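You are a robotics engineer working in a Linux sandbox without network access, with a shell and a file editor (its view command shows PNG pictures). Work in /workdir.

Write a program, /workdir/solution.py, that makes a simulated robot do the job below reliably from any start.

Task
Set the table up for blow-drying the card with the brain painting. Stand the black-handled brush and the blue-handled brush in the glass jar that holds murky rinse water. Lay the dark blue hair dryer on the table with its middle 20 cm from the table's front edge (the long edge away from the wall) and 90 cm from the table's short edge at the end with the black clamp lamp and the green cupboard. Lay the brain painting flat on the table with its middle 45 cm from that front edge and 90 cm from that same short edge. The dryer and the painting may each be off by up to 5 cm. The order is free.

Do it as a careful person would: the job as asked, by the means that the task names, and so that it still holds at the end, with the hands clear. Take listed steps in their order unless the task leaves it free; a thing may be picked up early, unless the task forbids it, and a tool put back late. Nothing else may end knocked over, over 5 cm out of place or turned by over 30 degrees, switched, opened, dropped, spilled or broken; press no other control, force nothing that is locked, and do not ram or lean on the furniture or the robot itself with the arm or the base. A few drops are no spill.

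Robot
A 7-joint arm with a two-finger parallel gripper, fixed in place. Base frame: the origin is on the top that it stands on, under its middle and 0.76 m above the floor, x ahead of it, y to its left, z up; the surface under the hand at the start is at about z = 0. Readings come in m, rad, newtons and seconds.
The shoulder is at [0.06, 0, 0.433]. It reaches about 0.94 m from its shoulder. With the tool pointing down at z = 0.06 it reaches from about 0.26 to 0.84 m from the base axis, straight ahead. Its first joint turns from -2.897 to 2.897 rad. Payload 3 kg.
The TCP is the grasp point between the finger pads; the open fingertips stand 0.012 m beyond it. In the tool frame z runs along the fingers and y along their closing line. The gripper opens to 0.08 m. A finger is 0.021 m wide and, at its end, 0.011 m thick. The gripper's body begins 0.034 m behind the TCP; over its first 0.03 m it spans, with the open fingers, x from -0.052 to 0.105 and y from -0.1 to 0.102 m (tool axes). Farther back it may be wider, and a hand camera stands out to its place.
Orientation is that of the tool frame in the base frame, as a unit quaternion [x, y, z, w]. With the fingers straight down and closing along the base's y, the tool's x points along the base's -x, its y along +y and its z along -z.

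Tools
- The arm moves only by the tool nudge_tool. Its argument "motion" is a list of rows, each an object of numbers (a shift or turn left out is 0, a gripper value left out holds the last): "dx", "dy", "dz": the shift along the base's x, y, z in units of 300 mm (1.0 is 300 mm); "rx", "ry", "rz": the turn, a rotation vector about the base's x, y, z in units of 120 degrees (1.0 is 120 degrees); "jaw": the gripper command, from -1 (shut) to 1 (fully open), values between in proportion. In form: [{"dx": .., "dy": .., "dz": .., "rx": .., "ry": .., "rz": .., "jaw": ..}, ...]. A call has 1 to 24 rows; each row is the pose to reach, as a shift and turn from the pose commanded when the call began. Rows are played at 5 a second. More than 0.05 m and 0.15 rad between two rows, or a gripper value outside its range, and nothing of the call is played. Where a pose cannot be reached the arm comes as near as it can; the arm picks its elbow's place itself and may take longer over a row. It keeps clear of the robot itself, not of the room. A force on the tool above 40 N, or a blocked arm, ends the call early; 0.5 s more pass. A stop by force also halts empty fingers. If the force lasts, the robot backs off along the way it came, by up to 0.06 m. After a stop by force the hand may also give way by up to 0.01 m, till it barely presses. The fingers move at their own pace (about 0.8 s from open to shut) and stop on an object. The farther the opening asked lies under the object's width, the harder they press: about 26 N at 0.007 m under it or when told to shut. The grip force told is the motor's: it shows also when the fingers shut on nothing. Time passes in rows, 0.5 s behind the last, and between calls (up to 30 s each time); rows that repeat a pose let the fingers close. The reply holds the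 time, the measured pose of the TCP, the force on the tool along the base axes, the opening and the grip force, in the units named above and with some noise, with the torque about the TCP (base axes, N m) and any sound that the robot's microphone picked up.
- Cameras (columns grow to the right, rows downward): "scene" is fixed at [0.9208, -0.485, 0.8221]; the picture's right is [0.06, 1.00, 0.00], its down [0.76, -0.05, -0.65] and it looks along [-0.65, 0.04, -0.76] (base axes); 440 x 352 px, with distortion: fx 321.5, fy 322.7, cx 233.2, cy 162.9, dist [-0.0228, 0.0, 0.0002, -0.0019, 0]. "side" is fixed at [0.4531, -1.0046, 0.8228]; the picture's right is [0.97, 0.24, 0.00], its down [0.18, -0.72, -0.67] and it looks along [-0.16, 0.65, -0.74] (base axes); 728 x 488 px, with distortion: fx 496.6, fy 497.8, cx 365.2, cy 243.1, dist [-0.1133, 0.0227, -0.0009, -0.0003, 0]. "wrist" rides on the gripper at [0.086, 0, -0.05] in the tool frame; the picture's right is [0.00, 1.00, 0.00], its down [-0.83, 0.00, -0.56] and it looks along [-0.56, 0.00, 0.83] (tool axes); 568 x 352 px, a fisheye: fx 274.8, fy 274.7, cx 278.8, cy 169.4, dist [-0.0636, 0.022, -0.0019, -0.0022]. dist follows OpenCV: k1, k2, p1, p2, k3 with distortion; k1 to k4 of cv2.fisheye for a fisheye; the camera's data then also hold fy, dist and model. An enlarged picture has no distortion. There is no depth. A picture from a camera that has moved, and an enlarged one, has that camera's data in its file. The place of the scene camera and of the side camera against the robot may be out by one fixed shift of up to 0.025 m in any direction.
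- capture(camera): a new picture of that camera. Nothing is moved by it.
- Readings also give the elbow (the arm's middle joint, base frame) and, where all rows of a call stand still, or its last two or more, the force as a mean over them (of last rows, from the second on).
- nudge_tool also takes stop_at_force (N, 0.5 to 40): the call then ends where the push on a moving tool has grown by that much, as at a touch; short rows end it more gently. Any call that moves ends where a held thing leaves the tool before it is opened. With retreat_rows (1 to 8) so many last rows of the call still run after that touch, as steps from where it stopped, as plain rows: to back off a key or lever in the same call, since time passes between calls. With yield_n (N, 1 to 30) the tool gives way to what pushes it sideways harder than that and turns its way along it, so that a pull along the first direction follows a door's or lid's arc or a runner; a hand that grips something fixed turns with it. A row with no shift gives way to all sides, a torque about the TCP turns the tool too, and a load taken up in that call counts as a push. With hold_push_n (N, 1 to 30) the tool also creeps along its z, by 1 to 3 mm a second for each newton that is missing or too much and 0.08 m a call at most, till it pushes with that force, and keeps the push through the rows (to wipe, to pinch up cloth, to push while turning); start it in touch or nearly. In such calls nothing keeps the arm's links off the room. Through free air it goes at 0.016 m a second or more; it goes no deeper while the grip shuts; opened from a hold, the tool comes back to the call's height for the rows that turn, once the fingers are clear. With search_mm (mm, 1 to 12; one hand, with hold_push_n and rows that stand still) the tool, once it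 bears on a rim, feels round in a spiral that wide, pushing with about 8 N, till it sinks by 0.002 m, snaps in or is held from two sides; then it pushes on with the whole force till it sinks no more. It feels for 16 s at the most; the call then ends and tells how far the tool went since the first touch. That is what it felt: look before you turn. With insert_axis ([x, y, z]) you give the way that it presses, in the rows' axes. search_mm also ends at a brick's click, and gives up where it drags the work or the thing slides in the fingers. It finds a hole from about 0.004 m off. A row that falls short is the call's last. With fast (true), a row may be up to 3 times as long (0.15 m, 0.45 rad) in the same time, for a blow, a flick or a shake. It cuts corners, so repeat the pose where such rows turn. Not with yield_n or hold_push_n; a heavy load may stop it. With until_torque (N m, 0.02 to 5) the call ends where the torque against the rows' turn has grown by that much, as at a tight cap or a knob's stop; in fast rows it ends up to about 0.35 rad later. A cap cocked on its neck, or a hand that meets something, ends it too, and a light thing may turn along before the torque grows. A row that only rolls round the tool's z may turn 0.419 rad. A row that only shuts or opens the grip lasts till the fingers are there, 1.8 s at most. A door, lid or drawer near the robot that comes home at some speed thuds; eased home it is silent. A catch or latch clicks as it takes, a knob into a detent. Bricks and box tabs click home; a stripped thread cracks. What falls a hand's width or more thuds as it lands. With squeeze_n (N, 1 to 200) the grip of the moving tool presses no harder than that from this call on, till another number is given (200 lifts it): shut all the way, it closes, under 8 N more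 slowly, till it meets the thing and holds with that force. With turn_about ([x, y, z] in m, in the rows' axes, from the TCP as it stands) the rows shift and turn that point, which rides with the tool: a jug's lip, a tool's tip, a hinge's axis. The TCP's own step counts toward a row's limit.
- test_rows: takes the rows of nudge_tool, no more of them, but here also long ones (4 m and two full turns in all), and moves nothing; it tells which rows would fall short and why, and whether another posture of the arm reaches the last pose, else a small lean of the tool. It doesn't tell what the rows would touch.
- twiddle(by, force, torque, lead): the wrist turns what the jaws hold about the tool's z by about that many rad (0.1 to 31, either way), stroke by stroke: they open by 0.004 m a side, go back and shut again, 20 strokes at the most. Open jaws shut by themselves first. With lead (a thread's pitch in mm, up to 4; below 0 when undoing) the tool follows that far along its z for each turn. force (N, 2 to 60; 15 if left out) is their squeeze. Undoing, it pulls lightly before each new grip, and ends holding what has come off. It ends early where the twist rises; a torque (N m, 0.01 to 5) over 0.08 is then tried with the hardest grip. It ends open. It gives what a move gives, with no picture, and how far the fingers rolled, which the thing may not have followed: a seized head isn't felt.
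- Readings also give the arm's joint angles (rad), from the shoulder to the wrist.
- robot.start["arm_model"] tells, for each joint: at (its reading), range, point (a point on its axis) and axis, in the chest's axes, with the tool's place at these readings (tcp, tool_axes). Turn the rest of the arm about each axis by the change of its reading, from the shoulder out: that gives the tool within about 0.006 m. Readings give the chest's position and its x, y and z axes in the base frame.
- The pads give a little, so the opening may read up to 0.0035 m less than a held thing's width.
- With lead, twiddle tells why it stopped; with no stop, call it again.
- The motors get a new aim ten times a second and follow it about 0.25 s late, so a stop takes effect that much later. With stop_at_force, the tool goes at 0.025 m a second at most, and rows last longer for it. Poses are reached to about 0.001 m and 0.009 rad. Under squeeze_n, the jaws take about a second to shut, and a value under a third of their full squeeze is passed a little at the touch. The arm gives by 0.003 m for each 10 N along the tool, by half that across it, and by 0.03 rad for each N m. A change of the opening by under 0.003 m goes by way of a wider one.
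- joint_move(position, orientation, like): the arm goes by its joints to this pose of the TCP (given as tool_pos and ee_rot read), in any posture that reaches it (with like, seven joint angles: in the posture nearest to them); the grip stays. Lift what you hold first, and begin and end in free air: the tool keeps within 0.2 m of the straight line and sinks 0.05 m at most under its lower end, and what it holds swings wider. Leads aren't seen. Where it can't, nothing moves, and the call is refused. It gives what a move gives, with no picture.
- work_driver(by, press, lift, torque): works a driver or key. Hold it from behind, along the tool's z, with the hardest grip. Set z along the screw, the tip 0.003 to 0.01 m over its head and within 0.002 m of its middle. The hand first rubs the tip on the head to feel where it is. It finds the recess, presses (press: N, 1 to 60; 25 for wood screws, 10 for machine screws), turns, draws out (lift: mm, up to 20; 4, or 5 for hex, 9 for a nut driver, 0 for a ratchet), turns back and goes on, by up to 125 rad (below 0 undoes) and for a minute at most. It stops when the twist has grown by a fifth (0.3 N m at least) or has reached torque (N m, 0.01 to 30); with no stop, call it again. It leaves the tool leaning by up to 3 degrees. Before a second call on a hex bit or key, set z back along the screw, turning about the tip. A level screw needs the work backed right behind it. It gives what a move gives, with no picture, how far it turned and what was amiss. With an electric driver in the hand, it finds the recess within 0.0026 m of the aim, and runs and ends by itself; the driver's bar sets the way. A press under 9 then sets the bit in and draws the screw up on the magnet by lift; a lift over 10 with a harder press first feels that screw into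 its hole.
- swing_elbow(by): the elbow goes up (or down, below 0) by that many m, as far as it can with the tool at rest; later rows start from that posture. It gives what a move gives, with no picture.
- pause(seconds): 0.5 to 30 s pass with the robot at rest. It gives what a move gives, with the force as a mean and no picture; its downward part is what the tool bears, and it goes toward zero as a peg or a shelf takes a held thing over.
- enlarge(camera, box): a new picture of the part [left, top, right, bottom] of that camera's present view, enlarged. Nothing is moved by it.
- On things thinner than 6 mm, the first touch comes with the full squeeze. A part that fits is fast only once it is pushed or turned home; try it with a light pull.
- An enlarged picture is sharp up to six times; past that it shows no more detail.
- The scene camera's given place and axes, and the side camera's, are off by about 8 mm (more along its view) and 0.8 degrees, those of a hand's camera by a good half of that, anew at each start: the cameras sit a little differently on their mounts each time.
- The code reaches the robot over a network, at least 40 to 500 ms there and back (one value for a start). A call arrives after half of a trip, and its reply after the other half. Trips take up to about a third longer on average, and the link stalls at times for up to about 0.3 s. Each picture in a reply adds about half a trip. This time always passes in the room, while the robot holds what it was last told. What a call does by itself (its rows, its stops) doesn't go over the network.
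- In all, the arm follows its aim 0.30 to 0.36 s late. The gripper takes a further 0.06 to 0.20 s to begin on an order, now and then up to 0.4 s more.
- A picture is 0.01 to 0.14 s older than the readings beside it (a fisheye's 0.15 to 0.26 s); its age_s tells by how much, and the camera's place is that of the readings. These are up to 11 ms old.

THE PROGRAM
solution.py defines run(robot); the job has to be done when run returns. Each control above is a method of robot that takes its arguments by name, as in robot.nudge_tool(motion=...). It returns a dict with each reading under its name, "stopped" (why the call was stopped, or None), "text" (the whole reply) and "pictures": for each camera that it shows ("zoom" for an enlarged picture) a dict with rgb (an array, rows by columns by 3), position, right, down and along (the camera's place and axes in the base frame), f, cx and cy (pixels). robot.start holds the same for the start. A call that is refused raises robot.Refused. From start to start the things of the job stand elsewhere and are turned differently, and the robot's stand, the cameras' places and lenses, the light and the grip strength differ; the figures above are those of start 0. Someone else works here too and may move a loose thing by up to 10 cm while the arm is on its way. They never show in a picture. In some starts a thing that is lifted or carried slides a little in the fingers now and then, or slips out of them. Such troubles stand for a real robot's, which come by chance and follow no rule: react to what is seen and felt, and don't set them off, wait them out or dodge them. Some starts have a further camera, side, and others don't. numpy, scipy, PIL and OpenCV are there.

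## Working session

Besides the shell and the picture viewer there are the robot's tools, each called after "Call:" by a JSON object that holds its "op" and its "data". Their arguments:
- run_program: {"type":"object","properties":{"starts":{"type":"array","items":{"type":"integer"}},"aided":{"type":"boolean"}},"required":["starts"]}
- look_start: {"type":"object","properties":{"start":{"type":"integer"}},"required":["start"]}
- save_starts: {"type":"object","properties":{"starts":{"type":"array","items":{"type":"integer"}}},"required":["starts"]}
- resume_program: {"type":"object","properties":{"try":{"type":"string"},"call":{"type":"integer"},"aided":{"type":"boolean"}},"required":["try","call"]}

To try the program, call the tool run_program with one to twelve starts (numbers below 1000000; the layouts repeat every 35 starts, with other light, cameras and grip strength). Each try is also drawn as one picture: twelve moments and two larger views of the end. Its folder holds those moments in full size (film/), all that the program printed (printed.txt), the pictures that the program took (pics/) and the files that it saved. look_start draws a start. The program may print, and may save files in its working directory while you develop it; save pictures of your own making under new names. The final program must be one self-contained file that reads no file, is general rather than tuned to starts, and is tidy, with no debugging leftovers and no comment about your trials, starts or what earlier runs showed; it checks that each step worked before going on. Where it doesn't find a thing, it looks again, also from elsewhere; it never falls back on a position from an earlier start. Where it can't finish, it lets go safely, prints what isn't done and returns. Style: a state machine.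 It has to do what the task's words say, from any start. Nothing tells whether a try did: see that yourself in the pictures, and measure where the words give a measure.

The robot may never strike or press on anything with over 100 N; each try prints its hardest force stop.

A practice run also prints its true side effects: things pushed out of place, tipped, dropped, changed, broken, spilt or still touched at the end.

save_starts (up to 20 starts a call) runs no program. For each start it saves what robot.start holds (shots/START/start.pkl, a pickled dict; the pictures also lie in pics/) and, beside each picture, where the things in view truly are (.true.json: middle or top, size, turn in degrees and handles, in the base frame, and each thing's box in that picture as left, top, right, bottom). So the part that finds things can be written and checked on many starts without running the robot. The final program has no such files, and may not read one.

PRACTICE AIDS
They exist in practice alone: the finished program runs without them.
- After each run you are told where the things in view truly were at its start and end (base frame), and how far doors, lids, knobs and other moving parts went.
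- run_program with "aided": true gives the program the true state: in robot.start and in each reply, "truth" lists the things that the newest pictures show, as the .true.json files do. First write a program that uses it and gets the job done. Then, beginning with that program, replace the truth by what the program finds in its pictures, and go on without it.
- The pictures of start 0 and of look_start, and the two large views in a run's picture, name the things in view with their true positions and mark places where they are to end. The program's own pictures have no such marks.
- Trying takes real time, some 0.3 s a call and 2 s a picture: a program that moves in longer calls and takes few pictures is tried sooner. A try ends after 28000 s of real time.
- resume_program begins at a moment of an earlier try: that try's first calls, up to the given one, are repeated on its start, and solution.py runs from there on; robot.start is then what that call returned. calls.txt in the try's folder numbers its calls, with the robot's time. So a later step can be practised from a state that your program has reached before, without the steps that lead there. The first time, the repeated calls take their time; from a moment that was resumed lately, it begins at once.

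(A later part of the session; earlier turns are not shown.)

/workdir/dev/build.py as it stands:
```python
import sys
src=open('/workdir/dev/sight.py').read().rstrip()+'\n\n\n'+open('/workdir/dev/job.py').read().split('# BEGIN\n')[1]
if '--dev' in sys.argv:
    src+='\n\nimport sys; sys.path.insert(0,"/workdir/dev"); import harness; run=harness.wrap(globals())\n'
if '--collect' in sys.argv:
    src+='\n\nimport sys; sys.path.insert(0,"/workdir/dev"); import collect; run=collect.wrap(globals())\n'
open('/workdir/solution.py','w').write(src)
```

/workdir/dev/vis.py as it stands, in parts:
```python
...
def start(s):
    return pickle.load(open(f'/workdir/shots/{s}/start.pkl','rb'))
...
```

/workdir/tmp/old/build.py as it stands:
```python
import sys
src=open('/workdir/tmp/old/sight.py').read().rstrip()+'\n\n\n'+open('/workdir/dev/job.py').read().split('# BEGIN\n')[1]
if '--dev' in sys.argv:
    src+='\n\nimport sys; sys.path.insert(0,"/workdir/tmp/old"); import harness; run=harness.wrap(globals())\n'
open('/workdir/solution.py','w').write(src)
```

```bash
cd /workdir; grep -H "stop:" runs/*/log.txt | grep -v "changed by as\|held thing\|ld thing\|thing left" | cut -c1-210 | tail -30
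```

```text
runs/011_start0/log.txt:[ 99   178]    stop: nudge_tool stopped in row 7: the force on the tool passed its limit at 40 N (the readings are from after the stop); the commanded pose is now the measured one [0.315
runs/014_start23/log.txt:[107   180]    stop: row 8: the force on the tool passed its limit at 40 [0.2497, -0.6122, 0.0138] [-0.1, -0.2, -0.2]
runs/014_start23/log.txt:[167   285]    stop: row 2: the arm was blocked (upper arm on something  [0.1667, -0.5624, 0.1705] [-0.3, 0.3, -0.2]
runs/014_start23/log.txt:[168   287]    stop: row 1: the arm was blocked (upper arm on something  [0.1574, -0.5719, 0.1692] [-0.6, 0.7, -0.2]
runs/014_start23/log.txt:[170   292]    stop: row 5: the arm was blocked (upper arm on something  [0.2289, -0.5749, 0.2332] [0.3, -0.5, 0.0]
runs/014_start30/log.txt:[ 73   125]    stop: ing left the tool; the commanded pose is now the me [0.3542, -0.4072, 0.1448] [-0.2, 0.3, 1.1]
runs/015_start37/log.txt:[109   196]    stop: row 2: the force on the tool passed its limit at 40 [0.4395, 0.2534, 0.0136] [-0.7, -1.4, 3.0]
runs/016_start12/log.txt:[ 79   125]    stop: ing left the tool; the commanded pose is now the me [0.1453, -0.4534, 0.2057] [0.1, -0.1, 0.4]
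runs/031_start57/log.txt:[165   289]    stop: ing left the tool; the commanded pose is now the me [0.3414, -0.4473, 0.1566] [0.7, -0.3, -0.2]
runs/031_start57/log.txt:[267   472]    stop: row 1: the force on the tool passed its limit at 40 [0.3259, -0.7205, 0.0121] [0.9, -1.9, 0.9]
runs/031_start81/log.txt:[188   359]    stop: row 2: the force on the tool passed its limit at 40 [0.3423, -0.5367, 0.0122] [-0.3, 0.8, 1.0]
runs/032_start73/log.txt:[148   264]    stop: ing left the tool; the commanded pose is now the me [0.3178, -0.4111, 0.1534] [-0.4, -0.6, -1.2]
runs/038_start317/log.txt:[ 73   116]    stop: ing left the tool; the commanded pose is now the me [0.6346, 0.1193, 0.2037] [0.9, 0.1, -0.5]
runs/044_start388/log.txt:[296   540]    stop: row 11: the force on the tool passed its limit at 4 [0.4116, -0.3389, 0.014] [0.3, -0.1, 0.3]
runs/045_start5/log.txt:[206   322]    stop: row 1: the force on the tool passed its limit at 40 [0.3557, -0.7129, 0.0122] [-1.1, -1.2, 1.0]
runs/060_start501/log.txt:[ 89   149]    stop: ing left the tool; the commanded pose is now the me [0.2452, -0.6032, 0.1901] [0.7, 1.1, 0.0]
runs/060_start502/log.txt:[213   372]    stop: ing left the tool; the commanded pose is now the me [0.27, -0.2539, 0.1481] [-0.3, -0.1, -0.4]
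runs/060_start510/log.txt:[ 96   174]    stop: ing left the tool; the commanded pose is now the me [0.3477, -0.6774, 0.2193] [-0.4, 0.4, 0.4]
runs/065_start714/log.txt:[117   233]    stop: row 16: the force on the tool passed its limit at 4 [0.3101, -0.3997, 0.012] [0.1, -0.6, 0.8]
```

```bash
cd /workdir; cat > solution.py <<'E'
def run(robot):
    print(robot.start.get("stopped"), robot.start["tool_pos"])
E
```

```text
(no output)
```

Call:
{"op": "resume_program", "data": {"try": "runs/074_start561", "call": 84}}

```text
start 561: the program ran to its end; ended at 142 s after 0 calls; force stops 0; side effects: none; picture: runs/077_start561/film.png
truly, at the start (base frame, m): flat brush middle [0.261, -0.404, 0.004], turned -92.0 degrees; rinse water jar middle [0.016, -0.469, 0.053], turned -43.0 degrees; round brush middle [0.198, -0.628, 0.004], turned -36.0 degrees; hair dryer middle [0.521, -0.44, 0.046], turned 133.0 degrees; work table front strip top [0.265, -0.654, 0.0], turned -45.0 degrees; brain painting middle [0.553, -0.32, 0.001]; paint-stained table middle top [0.439, -0.368, 0.0], turned -45.0 degrees
truly, at the end (base frame, m): flat brush middle [0.261, -0.404, 0.004], turned -92.0 degrees; rinse water jar middle [0.016, -0.469, 0.053], turned -43.0 degrees; round brush middle [0.198, -0.628, 0.004], turned -36.0 degrees; hair dryer middle [0.521, -0.44, 0.046], turned 133.0 degrees; work table front strip top [0.265, -0.654, 0.0], turned -45.0 degrees; brain painting middle [0.553, -0.32, 0.001]; paint-stained table middle top [0.439, -0.368, 0.0], turned -45.0 degrees; dryer filter lid middle [0.392, -0.407, 0.047], turned to -0.0 degrees (shut 0.0, open 110.0); cool shot button middle [0.49, -0.426, 0.031], slid to -0.0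 (shut 0.0, open 0.004); dryer speed switch middle [0.493, -0.391, 0.045], slid to -0.0 (shut 0.0, open 0.016); dryer heat switch middle [0.504, -0.375, 0.041], slid to 0.016 (shut 0.0, open 0.016)
truly, parts that move: dryer filter lid turns from 0 (shut) to 110 (open) degrees: -0 at the start, -0 to -0 on the way, -0 at the end; dryer speed switch slides from 0 (shut) to 16 (open) mm: -0 at the start, -0 to -0 on the way, -0 at the end; cool shot button slides from 0 (shut) to 4 (open) mm: -0 at the start, -0 to -0 on the way, -0 at the end; dryer heat switch slides from 0 (shut) to 16 (open) mm: 16 at the start, 16 to 16 on the way, 16 at the end; black lamp head turns from -25 (shut) to 40 (open) degrees: -0 at the start, -0 to -0 on the way, -0 at the end
stopped in row 17: the force on the tool changed by as much as was asked; the commanded pose now lies on the row's line, as far along as the tool got [0.169, -0.6033, 0.0138]
```

Call:
{"op": "resume_program", "data": {"try": "runs/074_start561", "call": 184}}

```text
start 561: the program ran to its end; ended at 331 s after 0 calls; force stops 0; side effects: none; picture: runs/078_start561/film.png
truly, at the start (base frame, m): flat brush middle [0.261, -0.404, 0.004], turned -92.0 degrees; rinse water jar middle [0.016, -0.469, 0.053], turned -43.0 degrees; round brush middle [0.198, -0.628, 0.004], turned -36.0 degrees; hair dryer middle [0.521, -0.44, 0.046], turned 133.0 degrees; work table front strip top [0.265, -0.654, 0.0], turned -45.0 degrees; brain painting middle [0.553, -0.32, 0.001]; paint-stained table middle top [0.439, -0.368, 0.0], turned -45.0 degrees
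truly, at the end (base frame, m): flat brush middle [0.263, -0.398, 0.004], turned -94.0 degrees; rinse water jar middle [0.016, -0.469, 0.053], turned -43.0 degrees; round brush middle [0.026, -0.451, 0.083], turned -117.0 degrees; hair dryer middle [0.521, -0.44, 0.046], turned 133.0 degrees; work table front strip top [0.265, -0.654, 0.0], turned -45.0 degrees; brain painting middle [0.553, -0.32, 0.001]; paint-stained table middle top [0.439, -0.368, 0.0], turned -45.0 degrees; dryer filter lid middle [0.392, -0.407, 0.047], turned to -0.0 degrees (shut 0.0, open 110.0); dryer speed switch middle [0.493, -0.391, 0.045], slid to -0.0 (shut 0.0, open 0.016); cool shot button middle [0.49, -0.426, 0.031], slid to -0.0 (shut 0.0, open 0.004); dryer heat switch middle [0.504, -0.375, 0.041], slid to 0.016 (shut 0.0, open 0.016); blank card middle [0.392, -0.074, 0.0]; indigo paint pan middle [0.516, -0.128, 0.008], turned -43.0 degrees; violet paint pan middle [0.534, -0.144, 0.008], turned -43.0 degrees; sap green paint pan middle [0.552, -0.161, 0.008], turned -43.0 degrees; speckled paint box middle [0.561, -0.165, 0.009], turned -43.0 degrees
truly, parts that move: dryer filter lid turns from 0 (shut) to 110 (open) degrees: -0 at the start, -0 to -0 on the way, -0 at the end; cool shot button slides from 0 (shut) to 4 (open) mm: -0 at the start, -0 to -0 on the way, -0 at the end; dryer speed switch slides from 0 (shut) to 16 (open) mm: -0 at the start, -0 to -0 on the way, -0 at the end; dryer heat switch slides from 0 (shut) to 16 (open) mm: 16 at the start, 16 to 16 on the way, 16 at the end; black lamp head turns from -25 (shut) to 40 (open) degrees: -0 at the start, -0 to -0 on the way, -0 at the end
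stopped in row 15: the force on the tool changed by as much as was asked; the commanded pose now lies on the row's line, as far along as the tool got [0.2771, -0.3358, 0.0138]
```

Call:
{"op": "resume_program", "data": {"try": "runs/075_start576", "call": 189}}

```text
start 576: the program ran to its end; ended at 296 s after 0 calls; force stops 0; side effects: none; picture: runs/079_start576/film.png
truly, at the start (base frame, m): flat brush middle [0.309, 0.131, 0.004], turned -88.0 degrees; rinse water jar middle [0.241, -0.193, 0.053], turned 45.0 degrees; round brush middle [0.52, 0.175, 0.004], turned 45.0 degrees; hair dryer middle [0.502, 0.363, 0.046], turned 145.0 degrees; work table front strip top [0.513, 0.124, 0.0], turned 45.0 degrees; brain painting middle [0.179, 0.412, 0.001]; paint-stained table middle top [0.226, 0.297, 0.0], turned 45.0 degrees; dryer filter lid middle [0.369, 0.369, 0.047], turned to -0.0 degrees (shut 0.0, open 110.0); cool shot button middle [0.469, 0.37, 0.031], slid to -0.0 (shut 0.0, open 0.004); dryer speed switch middle [0.465, 0.404, 0.045], slid to -0.0 (shut 0.0, open 0.016)
truly, at the end (base frame, m): flat brush middle [0.309, 0.131, 0.004], turned -88.0 degrees; rinse water jar middle [0.241, -0.193, 0.053], turned 45.0 degrees; round brush middle [0.56, 0.159, 0.004], turned 45.0 degrees; hair dryer middle [0.502, 0.363, 0.046], turned 145.0 degrees; work table front strip top [0.513, 0.124, 0.0], turned 45.0 degrees; brain painting middle [0.179, 0.412, 0.001]; paint-stained table middle top [0.226, 0.297, 0.0], turned 45.0 degrees; cool shot button middle [0.469, 0.37, 0.031], slid to -0.0 (shut 0.0, open 0.004); dryer speed switch middle [0.465, 0.404, 0.045], slid to -0.0 (shut 0.0, open 0.016);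 dryer filter lid middle [0.369, 0.369, 0.047], turned to -0.0 degrees (shut 0.0, open 110.0); dryer heat switch middle [0.473, 0.423, 0.041], slid to 0.016 (shut 0.0, open 0.016)
truly, parts that move: dryer filter lid turns from 0 (shut) to 110 (open) degrees: -0 at the start, -0 to -0 on the way, -0 at the end; cool shot button slides from 0 (shut) to 4 (open) mm: -0 at the start, -0 to -0 on the way, -0 at the end; dryer speed switch slides from 0 (shut) to 16 (open) mm: -0 at the start, -0 to -0 on the way, -0 at the end; dryer heat switch slides from 0 (shut) to 16 (open) mm: 16 at the start, 16 to 16 on the way, 16 at the end; white lamp head turns from -25 (shut) to 40 (open) degrees: -0 at the start, -0 to -0 on the way, -0 at the end; black lamp head turns from -25 (shut) to 40 (open) degrees: -0 at the start, -0 to -0 on the way, -0 at the end
stopped in row 14: the force on the tool changed by as much as was asked; the commanded pose now lies on the row's line, as far along as the tool got [0.5273, 0.1308, 0.0138]
```

Call:
{"op": "resume_program", "data": {"try": "runs/074_start561", "call": 282}}

```text
start 561: the program ran to its end; ended at 523 s after 0 calls; force stops 0; side effects: brain card is still touched; picture: runs/080_start561/film.png
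truly, at the start (base frame, m): flat brush middle [0.261, -0.404, 0.004], turned -92.0 degrees; rinse water jar middle [0.016, -0.469, 0.053], turned -43.0 degrees; round brush middle [0.198, -0.628, 0.004], turned -36.0 degrees; hair dryer middle [0.521, -0.44, 0.046], turned 133.0 degrees; work table front strip top [0.265, -0.654, 0.0], turned -45.0 degrees; brain painting middle [0.553, -0.32, 0.001]; paint-stained table middle top [0.439, -0.368, 0.0], turned -45.0 degrees
truly, at the end (base frame, m): flat brush middle [0.03, -0.457, 0.087], turned -111.0 degrees; rinse water jar middle [0.016, -0.469, 0.053], turned -43.0 degrees; round brush middle [0.025, -0.451, 0.083], turned -114.0 degrees; hair dryer middle [0.395, -0.677, 0.046], turned 53.0 degrees; work table front strip top [0.265, -0.654, 0.0], turned -45.0 degrees; brain painting middle [0.552, -0.319, 0.001]; paint-stained table middle top [0.439, -0.368, 0.0], turned -45.0 degrees; viridian paint pan middle [0.623, -0.228, 0.008], turned -43.0 degrees; olive green paint pan middle [0.641, -0.244, 0.008], turned -43.0 degrees; yellow ochre paint pan middle [0.659, -0.261, 0.008], turned -43.0 degrees; paint box with a sponge middle [0.668, -0.265, 0.009], turned -43.0 degrees; lamp black paint pan middle [0.588, -0.195, 0.008], turned -43.0 degrees; sepia paint pan middle [0.677, -0.278, 0.008], turned -43.0 degrees; burnt sienna paint pan middle [0.57, -0.178, 0.008], turned -43.0 degrees; white paint pan middle [0.695, -0.295, 0.008], turned -43.0 degrees; turquoise paint pan middle [0.648, -0.202, 0.008], turned -43.0 degrees
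truly, parts that move: dryer filter lid turns from 0 (shut) to 110 (open) degrees: -0 at the start, -0 to -0 on the way, -0 at the end; dryer speed switch slides from 0 (shut) to 16 (open) mm: -0 at the start, -0 to -0 on the way, -0 at the end; cool shot button slides from 0 (shut) to 4 (open) mm: -0 at the start, -0 to -0 on the way, -0 at the end; dryer heat switch slides from 0 (shut) to 16 (open) mm: 16 at the start, 16 to 16 on the way, 16 at the end; black lamp head turns from -25 (shut) to 40 (open) degrees: -0 at the start, -0 to -0 on the way, -0 at the end
stopped in row 15: the force on the tool changed by as much as was asked; the commanded pose now lies on the row's line, as far along as the tool got [0.5512, -0.3214, 0.0134]
```

Call:
{"op": "resume_program", "data": {"try": "runs/075_start576", "call": 232}}

```text
start 576: the program ran to its end; ended at 375 s after 0 calls; force stops 0; side effects: none; picture: runs/081_start576/film.png
truly, at the start (base frame, m): flat brush middle [0.309, 0.131, 0.004], turned -88.0 degrees; rinse water jar middle [0.241, -0.193, 0.053], turned 45.0 degrees; round brush middle [0.52, 0.175, 0.004], turned 45.0 degrees; hair dryer middle [0.502, 0.363, 0.046], turned 145.0 degrees; work table front strip top [0.513, 0.124, 0.0], turned 45.0 degrees; brain painting middle [0.179, 0.412, 0.001]; paint-stained table middle top [0.226, 0.297, 0.0], turned 45.0 degrees; dryer filter lid middle [0.369, 0.369, 0.047], turned to -0.0 degrees (shut 0.0, open 110.0); cool shot button middle [0.469, 0.37, 0.031], slid to -0.0 (shut 0.0, open 0.004); dryer speed switch middle [0.465, 0.404, 0.045], slid to -0.0 (shut 0.0, open 0.016)
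truly, at the end (base frame, m): flat brush middle [0.309, 0.131, 0.004], turned -88.0 degrees; rinse water jar middle [0.241, -0.193, 0.053], turned 45.0 degrees; round brush middle [0.258, -0.178, 0.085], turned -141.0 degrees; hair dryer middle [0.502, 0.363, 0.046], turned 145.0 degrees; work table front strip top [0.513, 0.124, 0.0], turned 45.0 degrees; brain painting middle [0.179, 0.412, 0.001]; paint-stained table middle top [0.226, 0.297, 0.0], turned 45.0 degrees; dryer filter lid middle [0.369, 0.369, 0.047], turned to -0.0 degrees (shut 0.0, open 110.0); cool shot button middle [0.469, 0.37, 0.031], slid to -0.0 (shut 0.0, open 0.004); dryer speed switch middle [0.465, 0.404, 0.045], slid to -0.0 (shut 0.0, open 0.016); dryer heat switch middle [0.473, 0.423, 0.041], slid to 0.016 (shut 0.0, open 0.016); burnt sienna paint pan middle [0.037, 0.429, 0.008], turned 47.0 degrees; lamp black paint pan middle [0.053, 0.447, 0.008], turned 47.0 degrees; speckled paint box middle [0.023, 0.42, 0.009], turned 47.0 degrees; sap green paint pan middle [0.02, 0.411, 0.008], turned 47.0 degrees; violet paint pan middle [0.003, 0.392, 0.008], turned 47.0 degrees
truly, parts that move: dryer filter lid turns from 0 (shut) to 110 (open) degrees: -0 at the start, -0 to -0 on the way, -0 at the end; cool shot button slides from 0 (shut) to 4 (open) mm: -0 at the start, -0 to -0 on the way, -0 at the end; dryer speed switch slides from 0 (shut) to 16 (open) mm: -0 at the start, -0 to -0 on the way, -0 at the end; dryer heat switch slides from 0 (shut) to 16 (open) mm: 16 at the start, 16 to 16 on the way, 16 at the end
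stopped in row 18: the force on the tool changed by as much as was asked; the commanded pose now lies on the row's line, as far along as the tool got [0.3074, 0.186, 0.0122]
```

```bash
cd /workdir; python3 dev/build.py; md5sum solution.py tmp/sol_v16.py
```

```text
421d81bbe94ce6106e2c009f9b8203e6  solution.py
421d81bbe94ce6106e2c009f9b8203e6  tmp/sol_v16.py
```

Call:
{"op": "run_program", "data": {"starts": [1003,2111,3219,4327,5435,6543,7651,8759,9867,10975,12083,13191]}}

```text
start 1003: the program ran to its end; ended at 616 s after 316 calls; force stops 0; side effects: none; picture: runs/082_start1003/film.png
truly, at the start (base frame, m): flat brush middle [0.368, -0.551, 0.004], turned -45.0 degrees; rinse water jar middle [0.091, -0.547, 0.053], turned 175.0 degrees; round brush middle [0.222, -0.583, 0.004], turned 56.0 degrees; hair dryer middle [0.641, -0.521, 0.046], turned -135.0 degrees; work table front strip top [0.265, -0.654, 0.0], turned -45.0 degrees; brain painting middle [0.553, -0.32, 0.001]; paint-stained table middle top [0.439, -0.368, 0.0], turned -45.0 degrees; black lamp head middle [0.442, -0.039, 0.422], turned to -0.0 degrees (shut -25.0, open 40.0); dryer heat switch middle [0.577, -0.539, 0.041], slid to 0.016 (shut 0.0, open 0.016); dryer speed switch middle [0.594, -0.551, 0.045], slid to -0.0 (shut 0.0, open 0.016); sap green paint pan middle [0.552, -0.161, 0.008], turned -43.0 degrees; violet paint pan middle [0.534, -0.144, 0.008], turned -43.0 degrees; burnt sienna paint pan middle [0.57, -0.178, 0.008], turned -43.0 degrees; indigo paint pan middle [0.516, -0.128, 0.008], turned -43.0 degrees; lamp black paint pan middle [0.588, -0.195, 0.008], turned -43.0 degrees; speckled paint box middle [0.561, -0.165, 0.009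], turned -43.0 degrees
truly, at the end (base frame, m): flat brush middle [0.072, -0.559, 0.093], turned 29.0 degrees; rinse water jar middle [0.091, -0.547, 0.053], turned 175.0 degrees; round brush middle [0.098, -0.555, 0.076], turned 107.0 degrees; hair dryer middle [0.386, -0.677, 0.046], turned -54.0 degrees; work table front strip top [0.265, -0.654, 0.0], turned -45.0 degrees; brain painting middle [0.569, -0.494, 0.001]; paint-stained table middle top [0.439, -0.368, 0.0], turned -45.0 degrees
truly, parts that move: black lamp head turns from -25 (shut) to 40 (open) degrees: -0 at the start, -0 to -0 on the way, -0 at the end; dryer heat switch slides from 0 (shut) to 16 (open) mm: 16 at the start, 16 to 16 on the way, 16 at the end; dryer speed switch slides from 0 (shut) to 16 (open) mm: -0 at the start, -0 to -0 on the way, -0 at the end; dryer filter lid turns from 0 (shut) to 110 (open) degrees: -0 at the start, -0 to -0 on the way, -0 at the end; cool shot button slides from 0 (shut) to 4 (open) mm: -0 at the start, -0 to -0 on the way, -0 at the end; white lamp head turns from -25 (shut) to 40 (open) degrees: -0 at the start, -0 to -0 on the way, -0 at the end
Done.

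start 2111: the program ran to its end; ended at 551 s after 318 calls; force stops 0; side effects: none; picture: runs/082_start2111/film.png
truly, at the start (base frame, m): flat brush middle [0.39, -0.564, 0.004], turned -28.0 degrees; rinse water jar middle [0.052, -0.39, 0.053], turned 49.0 degrees; round brush middle [0.128, -0.597, 0.004], turned 52.0 degrees; hair dryer middle [0.533, -0.433, 0.046], turned -124.0 degrees; work table front strip top [0.265, -0.654, 0.0], turned -45.0 degrees; brain painting middle [0.553, -0.32, 0.001]; paint-stained table middle top [0.439, -0.368, 0.0], turned -45.0 degrees
truly, at the end (base frame, m): flat brush middle [0.068, -0.384, 0.087], turned -149.0 degrees; rinse water jar middle [0.052, -0.39, 0.053], turned 49.0 degrees; round brush middle [0.057, -0.371, 0.083], turned -101.0 degrees; hair dryer middle [0.397, -0.676, 0.046], turned 6.0 degrees; work table front strip top [0.265, -0.654, 0.0], turned -45.0 degrees; brain painting middle [0.569, -0.49, 0.001]; paint-stained table middle top [0.439, -0.368, 0.0], turned -45.0 degrees
truly, parts that move: dryer speed switch slides from 0 (shut) to 16 (open) mm: -0 at the start, -0 to -0 on the way, -0 at the end; dryer filter lid turns from 0 (shut) to 110 (open) degrees: -0 at the start, -0 to -0 on the way, -0 at the end; black lamp head turns from -25 (shut) to 40 (open) degrees: -0 at the start, -0 to -0 on the way, -0 at the end; dryer heat switch slides from 0 (shut) to 16 (open) mm: 16 at the start, 16 to 16 on the way, 16 at the end; cool shot button slides from 0 (shut) to 4 (open) mm: -0 at the start, -0 to -0 on the way, -0 at the end; white lamp head turns from -25 (shut) to 40 (open) degrees: -0 at the start, -0 to -0 on the way, -0 at the end
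Done.

start 3219: the program ran to its end; ended at 405 s after 263 calls; force stops 0; side effects: none; picture: runs/082_start3219/film.png
truly, at the start (base frame, m): flat brush middle [0.357, -0.459, 0.004], turned -126.0 degrees; rinse water jar middle [0.02, -0.338, 0.053], turned 105.0 degrees; round brush middle [0.111, -0.479, 0.004], turned 24.0 degrees; hair dryer middle [0.656, -0.53, 0.046], turned 45.0 degrees; work table front strip top [0.265, -0.654, 0.0], turned -45.0 degrees; brain painting middle [0.553, -0.32, 0.001]; paint-stained table middle top [0.439, -0.368, 0.0], turned -45.0 degrees; black lamp head middle [0.442, -0.039, 0.422], turned to -0.0 degrees (shut -25.0, open 40.0)
truly, at the end (base frame, m): flat brush middle [0.038, -0.337, 0.087], turned -149.0 degrees; rinse water jar middle [0.02, -0.338, 0.053], turned 105.0 degrees; round brush middle [0.036, -0.328, 0.082], turned -154.0 degrees; hair dryer middle [0.394, -0.677, 0.046], turned 36.0 degrees; work table front strip top [0.265, -0.654, 0.0], turned -45.0 degrees; brain painting middle [0.569, -0.492, 0.001]; paint-stained table middle top [0.439, -0.368, 0.0], turned -45.0 degrees
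truly, parts that move: black lamp head turns from -25 (shut) to 40 (open) degrees: -0 at the start, -0 to -0 on the way, -0 at the end; dryer filter lid turns from 0 (shut) to 110 (open) degrees: -0 at the start, -0 to -0 on the way, -0 at the end; cool shot button slides from 0 (shut) to 4 (open) mm: -0 at the start, -0 to -0 on the way, -0 at the end; dryer speed switch slides from 0 (shut) to 16 (open) mm: -0 at the start, -0 to -0 on the way, -0 at the end; dryer heat switch slides from 0 (shut) to 16 (open) mm: 16 at the start, 16 to 16 on the way, 16 at the end; white lamp head turns from -25 (shut) to 40 (open) degrees: -0 at the start, -0 to -0 on the way, -0 at the end
Done.

start 4327: the program ran to its end; ended at 983 s after 498 calls; force stops 0; side effects: none; picture: runs/082_start4327/film.png
truly, at the start (base frame, m): flat brush middle [0.41, -0.416, 0.004], turned 44.0 degrees; rinse water jar middle [0.194, -0.54, 0.053], turned -108.0 degrees; round brush middle [0.337, -0.723, 0.004], turned -179.0 degrees; hair dryer middle [0.623, -0.504, 0.046], turned 34.0 degrees; work table front strip top [0.265, -0.654, 0.0], turned -45.0 degrees; brain painting middle [0.553, -0.32, 0.001]; paint-stained table middle top [0.439, -0.368, 0.0], turned -45.0 degrees; black lamp head middle [0.442, -0.039, 0.422], turned to -0.0 degrees (shut -25.0, open 40.0)
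truly, at the end (base frame, m): flat brush middle [0.205, -0.528, 0.086], turned -148.0 degrees; rinse water jar middle [0.194, -0.54, 0.053], turned -108.0 degrees; round brush middle [0.214, -0.536, 0.082], turned -129.0 degrees; hair dryer middle [0.397, -0.676, 0.046], turned 39.0 degrees; work table front strip top [0.265, -0.654, 0.0], turned -45.0 degrees; brain painting middle [0.564, -0.499, 0.001]; paint-stained table middle top [0.439, -0.368, 0.0], turned -45.0 degrees; dryer filter lid middle [0.439, -0.55, 0.047], turned to -0.0 degrees (shut 0.0, open 110.0); cool shot button middle [0.413, -0.646, 0.031], slid to -0.0 (shut 0.0, open 0.004); dryer speed switch middle [0.447, -0.652, 0.045], slid to -0.0 (shut 0.0, open 0.016); dryer heat switch middle [0.463, -0.665, 0.041], slid to 0.016 (shut 0.0, open 0.016)
truly, parts that move: black lamp head turns from -25 (shut) to 40 (open) degrees: -0 at the start, -0 to -0 on the way, -0 at the end; cool shot button slides from 0 (shut) to 4 (open) mm: -0 at the start, -0 to -0 on the way, -0 at the end; dryer filter lid turns from 0 (shut) to 110 (open) degrees: -0 at the start, -0 to -0 on the way, -0 at the end; dryer speed switch slides from 0 (shut) to 16 (open) mm: -0 at the start, -0 to -0 on the way, -0 at the end; dryer heat switch slides from 0 (shut) to 16 (open) mm: 16 at the start, 16 to 16 on the way, 16 at the end; white lamp head turns from -25 (shut) to 40 (open) degrees: -0 at the start, -0 to -0 on the way, -0 at the end
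AIM_BRUSH: a motion ended early (the held thing left the tool; the commanded pose is now the measured one)
FETCH_BRUSH: the hand has stopped short of its aim
GRASP_BRUSH: a motion ended early (stopped in row 9: the held thing left the tool; the commanded pose is now the measured one)
Done.

start 5435: the program ran to its end; ended at 508 s after 332 calls; force stops 0; side effects: none; picture: runs/082_start5435/film.png
truly, at the start (base frame, m): flat brush middle [0.277, -0.344, 0.004], turned 75.0 degrees; rinse water jar middle [0.079, -0.346, 0.053], turned 103.0 degrees; round brush middle [0.168, -0.597, 0.004], turned -127.0 degrees; hair dryer middle [0.563, -0.457, 0.046], turned -131.0 degrees; work table front strip top [0.265, -0.654, 0.0], turned -45.0 degrees; brain painting middle [0.553, -0.32, 0.001]; paint-stained table middle top [0.439, -0.368, 0.0], turned -45.0 degrees; black lamp head middle [0.442, -0.039, 0.422], turned to -0.0 degrees (shut -25.0, open 40.0)
truly, at the end (base frame, m): flat brush middle [0.066, -0.334, 0.087], turned -62.0 degrees; rinse water jar middle [0.079, -0.346, 0.053], turned 103.0 degrees; round brush middle [0.07, -0.326, 0.085], turned -64.0 degrees; hair dryer middle [0.391, -0.677, 0.046], turned 7.0 degrees; work table front strip top [0.265, -0.654, 0.0], turned -45.0 degrees; brain painting middle [0.569, -0.492, 0.001]; paint-stained table middle top [0.439, -0.368, 0.0], turned -45.0 degrees
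truly, parts that move: black lamp head turns from -25 (shut) to 40 (open) degrees: -0 at the start, -0 to -0 on the way, -0 at the end; dryer speed switch slides from 0 (shut) to 16 (open) mm: -0 at the start, -0 to -0 on the way, -0 at the end; dryer filter lid turns from 0 (shut) to 110 (open) degrees: -0 at the start, -0 to -0 on the way, -0 at the end; dryer heat switch slides from 0 (shut) to 16 (open) mm: 16 at the start, 16 to 16 on the way, 16 at the end; cool shot button slides from 0 (shut) to 4 (open) mm: -0 at the start, -0 to -0 on the way, -0 at the end; white lamp head turns from -25 (shut) to 40 (open) degrees: -0 at the start, -0 to -0 on the way, -0 at the end
GRASP_BRUSH: the fingers have not closed on the black-handled brush
Done.

start 6543: the program ran to its end; ended at 584 s after 377 calls; force stops 0; side effects: none; picture: runs/082_start6543/film.png
truly, at the start (base frame, m): flat brush middle [0.246, -0.379, 0.004], turned 21.0 degrees; rinse water jar middle [0.019, -0.444, 0.053], turned 163.0 degrees; round brush middle [0.238, -0.645, 0.004], turned 103.0 degrees; hair dryer middle [0.525, -0.51, 0.046], turned 84.0 degrees; work table front strip top [0.265, -0.654, 0.0], turned -45.0 degrees; brain painting middle [0.553, -0.32, 0.001]; paint-stained table middle top [0.439, -0.368, 0.0], turned -45.0 degrees
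truly, at the end (base frame, m): flat brush middle [0.027, -0.428, 0.087], turned -142.0 degrees; rinse water jar middle [0.019, -0.444, 0.053], turned 163.0 degrees; round brush middle [0.033, -0.435, 0.081], turned -140.0 degrees; hair dryer middle [0.395, -0.677, 0.046], turned 53.0 degrees; work table front strip top [0.265, -0.654, 0.0], turned -45.0 degrees; brain painting middle [0.569, -0.492, 0.001]; paint-stained table middle top [0.439, -0.368, 0.0], turned -45.0 degrees
truly, parts that move: dryer filter lid turns from 0 (shut) to 110 (open) degrees: -0 at the start, -0 to -0 on the way, -0 at the end; dryer speed switch slides from 0 (shut) to 16 (open) mm: -0 at the start, -0 to -0 on the way, -0 at the end; dryer heat switch slides from 0 (shut) to 16 (open) mm: 16 at the start, 16 to 16 on the way, 16 at the end; cool shot button slides from 0 (shut) to 4 (open) mm: -0 at the start, -0 to -0 on the way, -0 at the end; black lamp head turns from -25 (shut) to 40 (open) degrees: -0 at the start, -0 to -0 on the way, -0 at the end; white lamp head turns from -25 (shut) to 40 (open) degrees: -0 at the start, -0 to -0 on the way, -0 at the end
GRASP_DRYER: a motion ended early (stopped in row 7: the held thing left the tool; the commanded pose is now the measured one)
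Done.

start 7651: the program ran to its end; ended at 572 s after 346 calls; force stops 0; side effects: none; picture: runs/082_start7651/film.png
truly, at the start (base frame, m): flat brush middle [0.39, 0.209, 0.004], turned -145.0 degrees; rinse water jar middle [0.412, -0.058, 0.053], turned -83.0 degrees; round brush middle [0.564, 0.055, 0.004], turned 82.0 degrees; hair dryer middle [0.223, 0.288, 0.046], turned 38.0 degrees; work table front strip top [0.513, 0.124, 0.0], turned 45.0 degrees; brain painting middle [0.178, 0.412, 0.001]; paint-stained table middle top [0.226, 0.297, 0.0], turned 45.0 degrees
truly, at the end (base frame, m): flat brush middle [0.393, -0.055, 0.088], turned -42.0 degrees; rinse water jar middle [0.412, -0.058, 0.053], turned -83.0 degrees; round brush middle [0.396, -0.047, 0.082], turned -35.0 degrees; hair dryer middle [0.536, 0.249, 0.046], turned 112.0 degrees; work table front strip top [0.513, 0.124, 0.0], turned 45.0 degrees; brain painting middle [0.351, 0.429, 0.001]; paint-stained table middle top [0.226, 0.297, 0.0], turned 45.0 degrees
truly, parts that move: dryer heat switch slides from 0 (shut) to 16 (open) mm: 16 at the start, 16 to 16 on the way, 16 at the end; dryer speed switch slides from 0 (shut) to 16 (open) mm: -0 at the start, -0 to -0 on the way, -0 at the end; dryer filter lid turns from 0 (shut) to 110 (open) degrees: -0 at the start, -0 to -0 on the way, -0 at the end; cool shot button slides from 0 (shut) to 4 (open) mm: -0 at the start, -0 to -0 on the way, -0 at the end; white lamp head turns from -25 (shut) to 40 (open) degrees: -0 at the start, -0 to -0 on the way, -0 at the end; black lamp head turns from -25 (shut) to 40 (open) degrees: -0 at the start, -0 to -0 on the way, -0 at the end
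GRASP_BRUSH: the fingers have not closed on the blue-handled brush
Done.

start 8759: the program ran to its end; ended at 566 s after 325 calls; force stops 0; side effects: none; picture: runs/082_start8759/film.png
truly, at the start (base frame, m): flat brush middle [0.259, -0.392, 0.004], turned 110.0 degrees; rinse water jar middle [0.098, -0.53, 0.053], turned -71.0 degrees; round brush middle [0.27, -0.573, 0.004], turned -48.0 degrees; hair dryer middle [0.588, -0.481, 0.051], turned 100.0 degrees; work table front strip top [0.265, -0.654, 0.0], turned -45.0 degrees; brain painting middle [0.552, -0.317, 0.001]; paint-stained table middle top [0.439, -0.368, 0.0], turned -45.0 degrees; black lamp head middle [0.442, -0.039, 0.422], turned to -0.0 degrees (shut -25.0, open 40.0); dryer filter lid middle [0.498, -0.383, 0.047], turned to -0.0 degrees (shut 0.0, open 110.0); burnt sienna paint pan middle [0.57, -0.178, 0.008], turned -43.0 degrees; sap green paint pan middle [0.552, -0.161, 0.008], turned -43.0 degrees; lamp black paint pan middle [0.588, -0.195, 0.008], turned -43.0 degrees; violet paint pan middle [0.534, -0.144, 0.008], turned -43.0 degrees; speckled paint box middle [0.561, -0.165, 0.009], turned -43.0 degrees; indigo paint pan middle [0.516, -0.128, 0.008], turned -43.0 degrees; viridian paint pan middle [0.624, -0.228, 0.008], turned -43.0 degrees
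truly, at the end (base frame, m): flat brush middle [0.088, -0.517, 0.086], turned -44.0 degrees; rinse water jar middle [0.098, -0.53, 0.053], turned -71.0 degrees; round brush middle [0.082, -0.522, 0.081], turned -15.0 degrees; hair dryer middle [0.389, -0.68, 0.048], turned 9.0 degrees; work table front strip top [0.265, -0.654, 0.0], turned -45.0 degrees; brain painting middle [0.568, -0.493, 0.001]; paint-stained table middle top [0.439, -0.368, 0.0], turned -45.0 degrees
truly, parts that move: black lamp head turns from -25 (shut) to 40 (open) degrees: -0 at the start, -0 to -0 on the way, -0 at the end; dryer filter lid turns from 0 (shut) to 110 (open) degrees: -0 at the start, -0 to -0 on the way, -0 at the end; dryer speed switch slides from 0 (shut) to 16 (open) mm: -0 at the start, -0 to -0 on the way, -0 at the end; dryer heat switch slides from 0 (shut) to 16 (open) mm: 16 at the start, 16 to 16 on the way, 16 at the end; cool shot button slides from 0 (shut) to 4 (open) mm: -0 at the start, -0 to -0 on the way, -0 at the end; white lamp head turns from -25 (shut) to 40 (open) degrees: -0 at the start, -0 to -0 on the way, -0 at the end
AIM_BRUSH: a motion ended early (stopped in row 9: the held thing left the tool; the commanded pose is now the measured one)
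Done.

start 9867: the program ran to its end; ended at 542 s after 326 calls; force stops 0; side effects: none; picture: runs/082_start9867/film.png
truly, at the start (base frame, m): flat brush middle [0.294, -0.333, 0.004], turned -13.0 degrees; rinse water jar middle [0.012, -0.523, 0.053], turned 155.0 degrees; round brush middle [0.184, -0.67, 0.004], turned -84.0 degrees; hair dryer middle [0.529, -0.579, 0.046], turned 64.0 degrees; work table front strip top [0.265, -0.654, 0.0], turned -45.0 degrees; brain painting middle [0.553, -0.32, 0.001]; paint-stained table middle top [0.439, -0.368, 0.0], turned -45.0 degrees
truly, at the end (base frame, m): flat brush middle [0.035, -0.521, 0.094], turned -145.0 degrees; rinse water jar middle [0.012, -0.523, 0.053], turned 155.0 degrees; round brush middle [0.021, -0.519, 0.076], turned -154.0 degrees; hair dryer middle [0.388, -0.678, 0.046], turned 8.0 degrees; work table front strip top [0.265, -0.654, 0.0], turned -45.0 degrees; brain painting middle [0.565, -0.497, 0.001]; paint-stained table middle top [0.439, -0.368, 0.0], turned -45.0 degrees
truly, parts that move: dryer filter lid turns from 0 (shut) to 110 (open) degrees: -0 at the start, -0 to -0 on the way, -0 at the end; cool shot button slides from 0 (shut) to 4 (open) mm: -0 at the start, -0 to -0 on the way, -0 at the end; dryer speed switch slides from 0 (shut) to 16 (open) mm: -0 at the start, -0 to -0 on the way, -0 at the end; dryer heat switch slides from 0 (shut) to 16 (open) mm: 16 at the start, 16 to 16 on the way, 16 at the end; black lamp head turns from -25 (shut) to 40 (open) degrees: -0 at the start, -0 to -0 on the way, -0 at the end; white lamp head turns from -25 (shut) to 40 (open) degrees: -0 at the start, -0 to -0 on the way, -0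 at the end
GRASP_BRUSH: the fingers have not closed on the blue-handled brush
Done.

start 10975: the program ran to its end; ended at 607 s after 397 calls; force stops 0; side effects: none; picture: runs/082_start10975/film.png
truly, at the start (base frame, m): flat brush middle [0.423, -0.42, 0.004], turned -84.0 degrees; rinse water jar middle [0.098, -0.428, 0.053], turned -110.0 degrees; round brush middle [0.326, -0.712, 0.004], turned -122.0 degrees; hair dryer middle [0.569, -0.768, 0.046], turned 43.0 degrees; work table front strip top [0.265, -0.654, 0.0], turned -45.0 degrees; brain painting middle [0.553, -0.32, 0.001]; paint-stained table middle top [0.439, -0.368, 0.0], turned -45.0 degrees; black lamp head middle [0.442, -0.039, 0.422], turned to -0.0 degrees (shut -25.0, open 40.0); white lamp head middle [0.846, -0.311, 0.442], turned to -0.0 degrees (shut -25.0, open 40.0); bottle cap middle [0.728, -0.014, 0.099], turned -30.0 degrees; bottle cap middle [0.781, -0.067, 0.099], turned -44.0 degrees; bottle cap middle [0.675, 0.039, 0.099], turned -30.0 degrees; black paint bottle middle [0.728, -0.014, 0.052], turned -30.0 degrees; red oxide paint bottle middle [0.781, -0.067, 0.052], turned -44.0 degrees; teal paint bottle middle [0.675, 0.039, 0.052], turned -30.0 degrees; speckled paint box lid middle [0.636, -0.083, 0.009], turned to 180.0 degrees (shut 0.0, open 180.0)
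truly, at the end (base frame, m): flat brush middle [0.089, -0.415, 0.086], turned -59.0 degrees; rinse water jar middle [0.098, -0.428, 0.053], turned -110.0 degrees; round brush middle [0.383, -0.769, 0.004], turned -128.0 degrees; hair dryer middle [0.396, -0.683, 0.046], turned 47.0 degrees; work table front strip top [0.265, -0.654, 0.0], turned -45.0 degrees; brain painting middle [0.566, -0.498, 0.001]; paint-stained table middle top [0.439, -0.368, 0.0], turned -45.0 degrees
truly, parts that move: black lamp head turns from -25 (shut) to 40 (open) degrees: -0 at the start, -0 to -0 on the way, -0 at the end; white lamp head turns from -25 (shut) to 40 (open) degrees: -0 at the start, -0 to -0 on the way, -0 at the end; speckled paint box lid turns from 0 (shut) to 180 (open) degrees: 180 at the start, 180 to 180 on the way, 180 at the end; dryer filter lid turns from 0 (shut) to 110 (open) degrees: -0 at the start, -0 to -0 on the way, -0 at the end; dryer speed switch slides from 0 (shut) to 16 (open) mm: -0 at the start, -0 to -0 on the way, -0 at the end; dryer heat switch slides from 0 (shut) to 16 (open) mm: 16 at the start, 16 to 16 on the way, 16 at the end; cool shot button slides from 0 (shut) to 4 (open) mm: -0 at the start, -0 to -0 on the way, -0 at the end
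GRASP_BRUSH: the fingers have not closed on the blue-handled brush
Not done: the blue-handled brush does not stand in the jar

start 12083: the program ran to its end; ended at 395 s after 254 calls; force stops 0; side effects: none; picture: runs/082_start12083/film.png
truly, at the start (base frame, m): flat brush middle [0.396, -0.338, 0.004], turned -1.0 degrees; rinse water jar middle [-0.011, -0.477, 0.053], turned -101.0 degrees; round brush middle [0.371, -0.704, 0.004], turned -32.0 degrees; hair dryer middle [0.493, -0.568, 0.046], turned 34.0 degrees; work table front strip top [0.265, -0.654, 0.0], turned -45.0 degrees; brain painting middle [0.553, -0.32, 0.001]; paint-stained table middle top [0.438, -0.368, 0.0], turned -45.0 degrees
truly, at the end (base frame, m): flat brush middle [0.005, -0.486, 0.087], turned 163.0 degrees; rinse water jar middle [-0.011, -0.477, 0.053], turned -101.0 degrees; round brush middle [0.011, -0.477, 0.085], turned 179.0 degrees; hair dryer middle [0.39, -0.679, 0.046], turned 22.0 degrees; work table front strip top [0.265, -0.654, 0.0], turned -45.0 degrees; brain painting middle [0.57, -0.492, 0.001]; paint-stained table middle top [0.438, -0.368, 0.0], turned -45.0 degrees
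truly, parts that move: dryer speed switch slides from 0 (shut) to 16 (open) mm: -0 at the start, -0 to -0 on the way, -0 at the end; dryer filter lid turns from 0 (shut) to 110 (open) degrees: -0 at the start, -0 to -0 on the way, -0 at the end; dryer heat switch slides from 0 (shut) to 16 (open) mm: 16 at the start, 16 to 16 on the way, 16 at the end; cool shot button slides from 0 (shut) to 4 (open) mm: -0 at the start, -0 to -0 on the way, -0 at the end; black lamp head turns from -25 (shut) to 40 (open) degrees: -0 at the start, -0 to -0 on the way, -0 at the end
Done.

start 13191: the program ran to its end; ended at 516 s after 325 calls; force stops 0; side effects: none; picture: runs/082_start13191/film.png
truly, at the start (base frame, m): flat brush middle [0.282, -0.43, 0.004], turned -163.0 degrees; rinse water jar middle [0.073, -0.337, 0.053], turned -86.0 degrees; round brush middle [0.386, -0.725, 0.004], turned 31.0 degrees; hair dryer middle [0.606, -0.545, 0.046], turned -37.0 degrees; work table front strip top [0.265, -0.654, 0.0], turned -45.0 degrees; brain painting middle [0.553, -0.32, 0.001]; paint-stained table middle top [0.439, -0.368, 0.0], turned -45.0 degrees; black lamp head middle [0.442, -0.039, 0.422], turned to -0.0 degrees (shut -25.0, open 40.0); indigo paint pan middle [0.516, -0.128, 0.008], turned -43.0 degrees; violet paint pan middle [0.534, -0.144, 0.008], turned -43.0 degrees; sap green paint pan middle [0.552, -0.161, 0.008], turned -43.0 degrees; cobalt blue paint pan middle [0.54, -0.102, 0.008], turned -43.0 degrees; blank card middle [0.392, -0.074, 0.0]; speckled paint box middle [0.561, -0.165, 0.009], turned -43.0 degrees; magenta paint pan middle [0.558, -0.118, 0.008], turned -43.0 degrees; burnt sienna paint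 pan middle [0.57, -0.178, 0.008], turned -43.0 degrees
truly, at the end (base frame, m): flat brush middle [0.098, -0.338, 0.096], turned 179.0 degrees; rinse water jar middle [0.073, -0.337, 0.053], turned -86.0 degrees; round brush middle [0.094, -0.347, 0.085], turned -173.0 degrees; hair dryer middle [0.391, -0.675, 0.046], turned 20.0 degrees; work table front strip top [0.265, -0.654, 0.0], turned -45.0 degrees; brain painting middle [0.57, -0.493, 0.001]; paint-stained table middle top [0.439, -0.368, 0.0], turned -45.0 degrees
truly, parts that move: black lamp head turns from -25 (shut) to 40 (open) degrees: -0 at the start, -0 to -0 on the way, -0 at the end; white lamp head turns from -25 (shut) to 40 (open) degrees: -0 at the start, -0 to -0 on the way, -0 at the end; cool shot button slides from 0 (shut) to 4 (open) mm: -0 at the start, -0 to -0 on the way, -0 at the end; dryer speed switch slides from 0 (shut) to 16 (open) mm: -0 at the start, -0 to -0 on the way, -0 at the end; dryer heat switch slides from 0 (shut) to 16 (open) mm: 16 at the start, 16 to 16 on the way, 16 at the end; dryer filter lid turns from 0 (shut) to 110 (open) degrees: -0 at the start, -0 to -0 on the way, -0 at the end
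Done.
```

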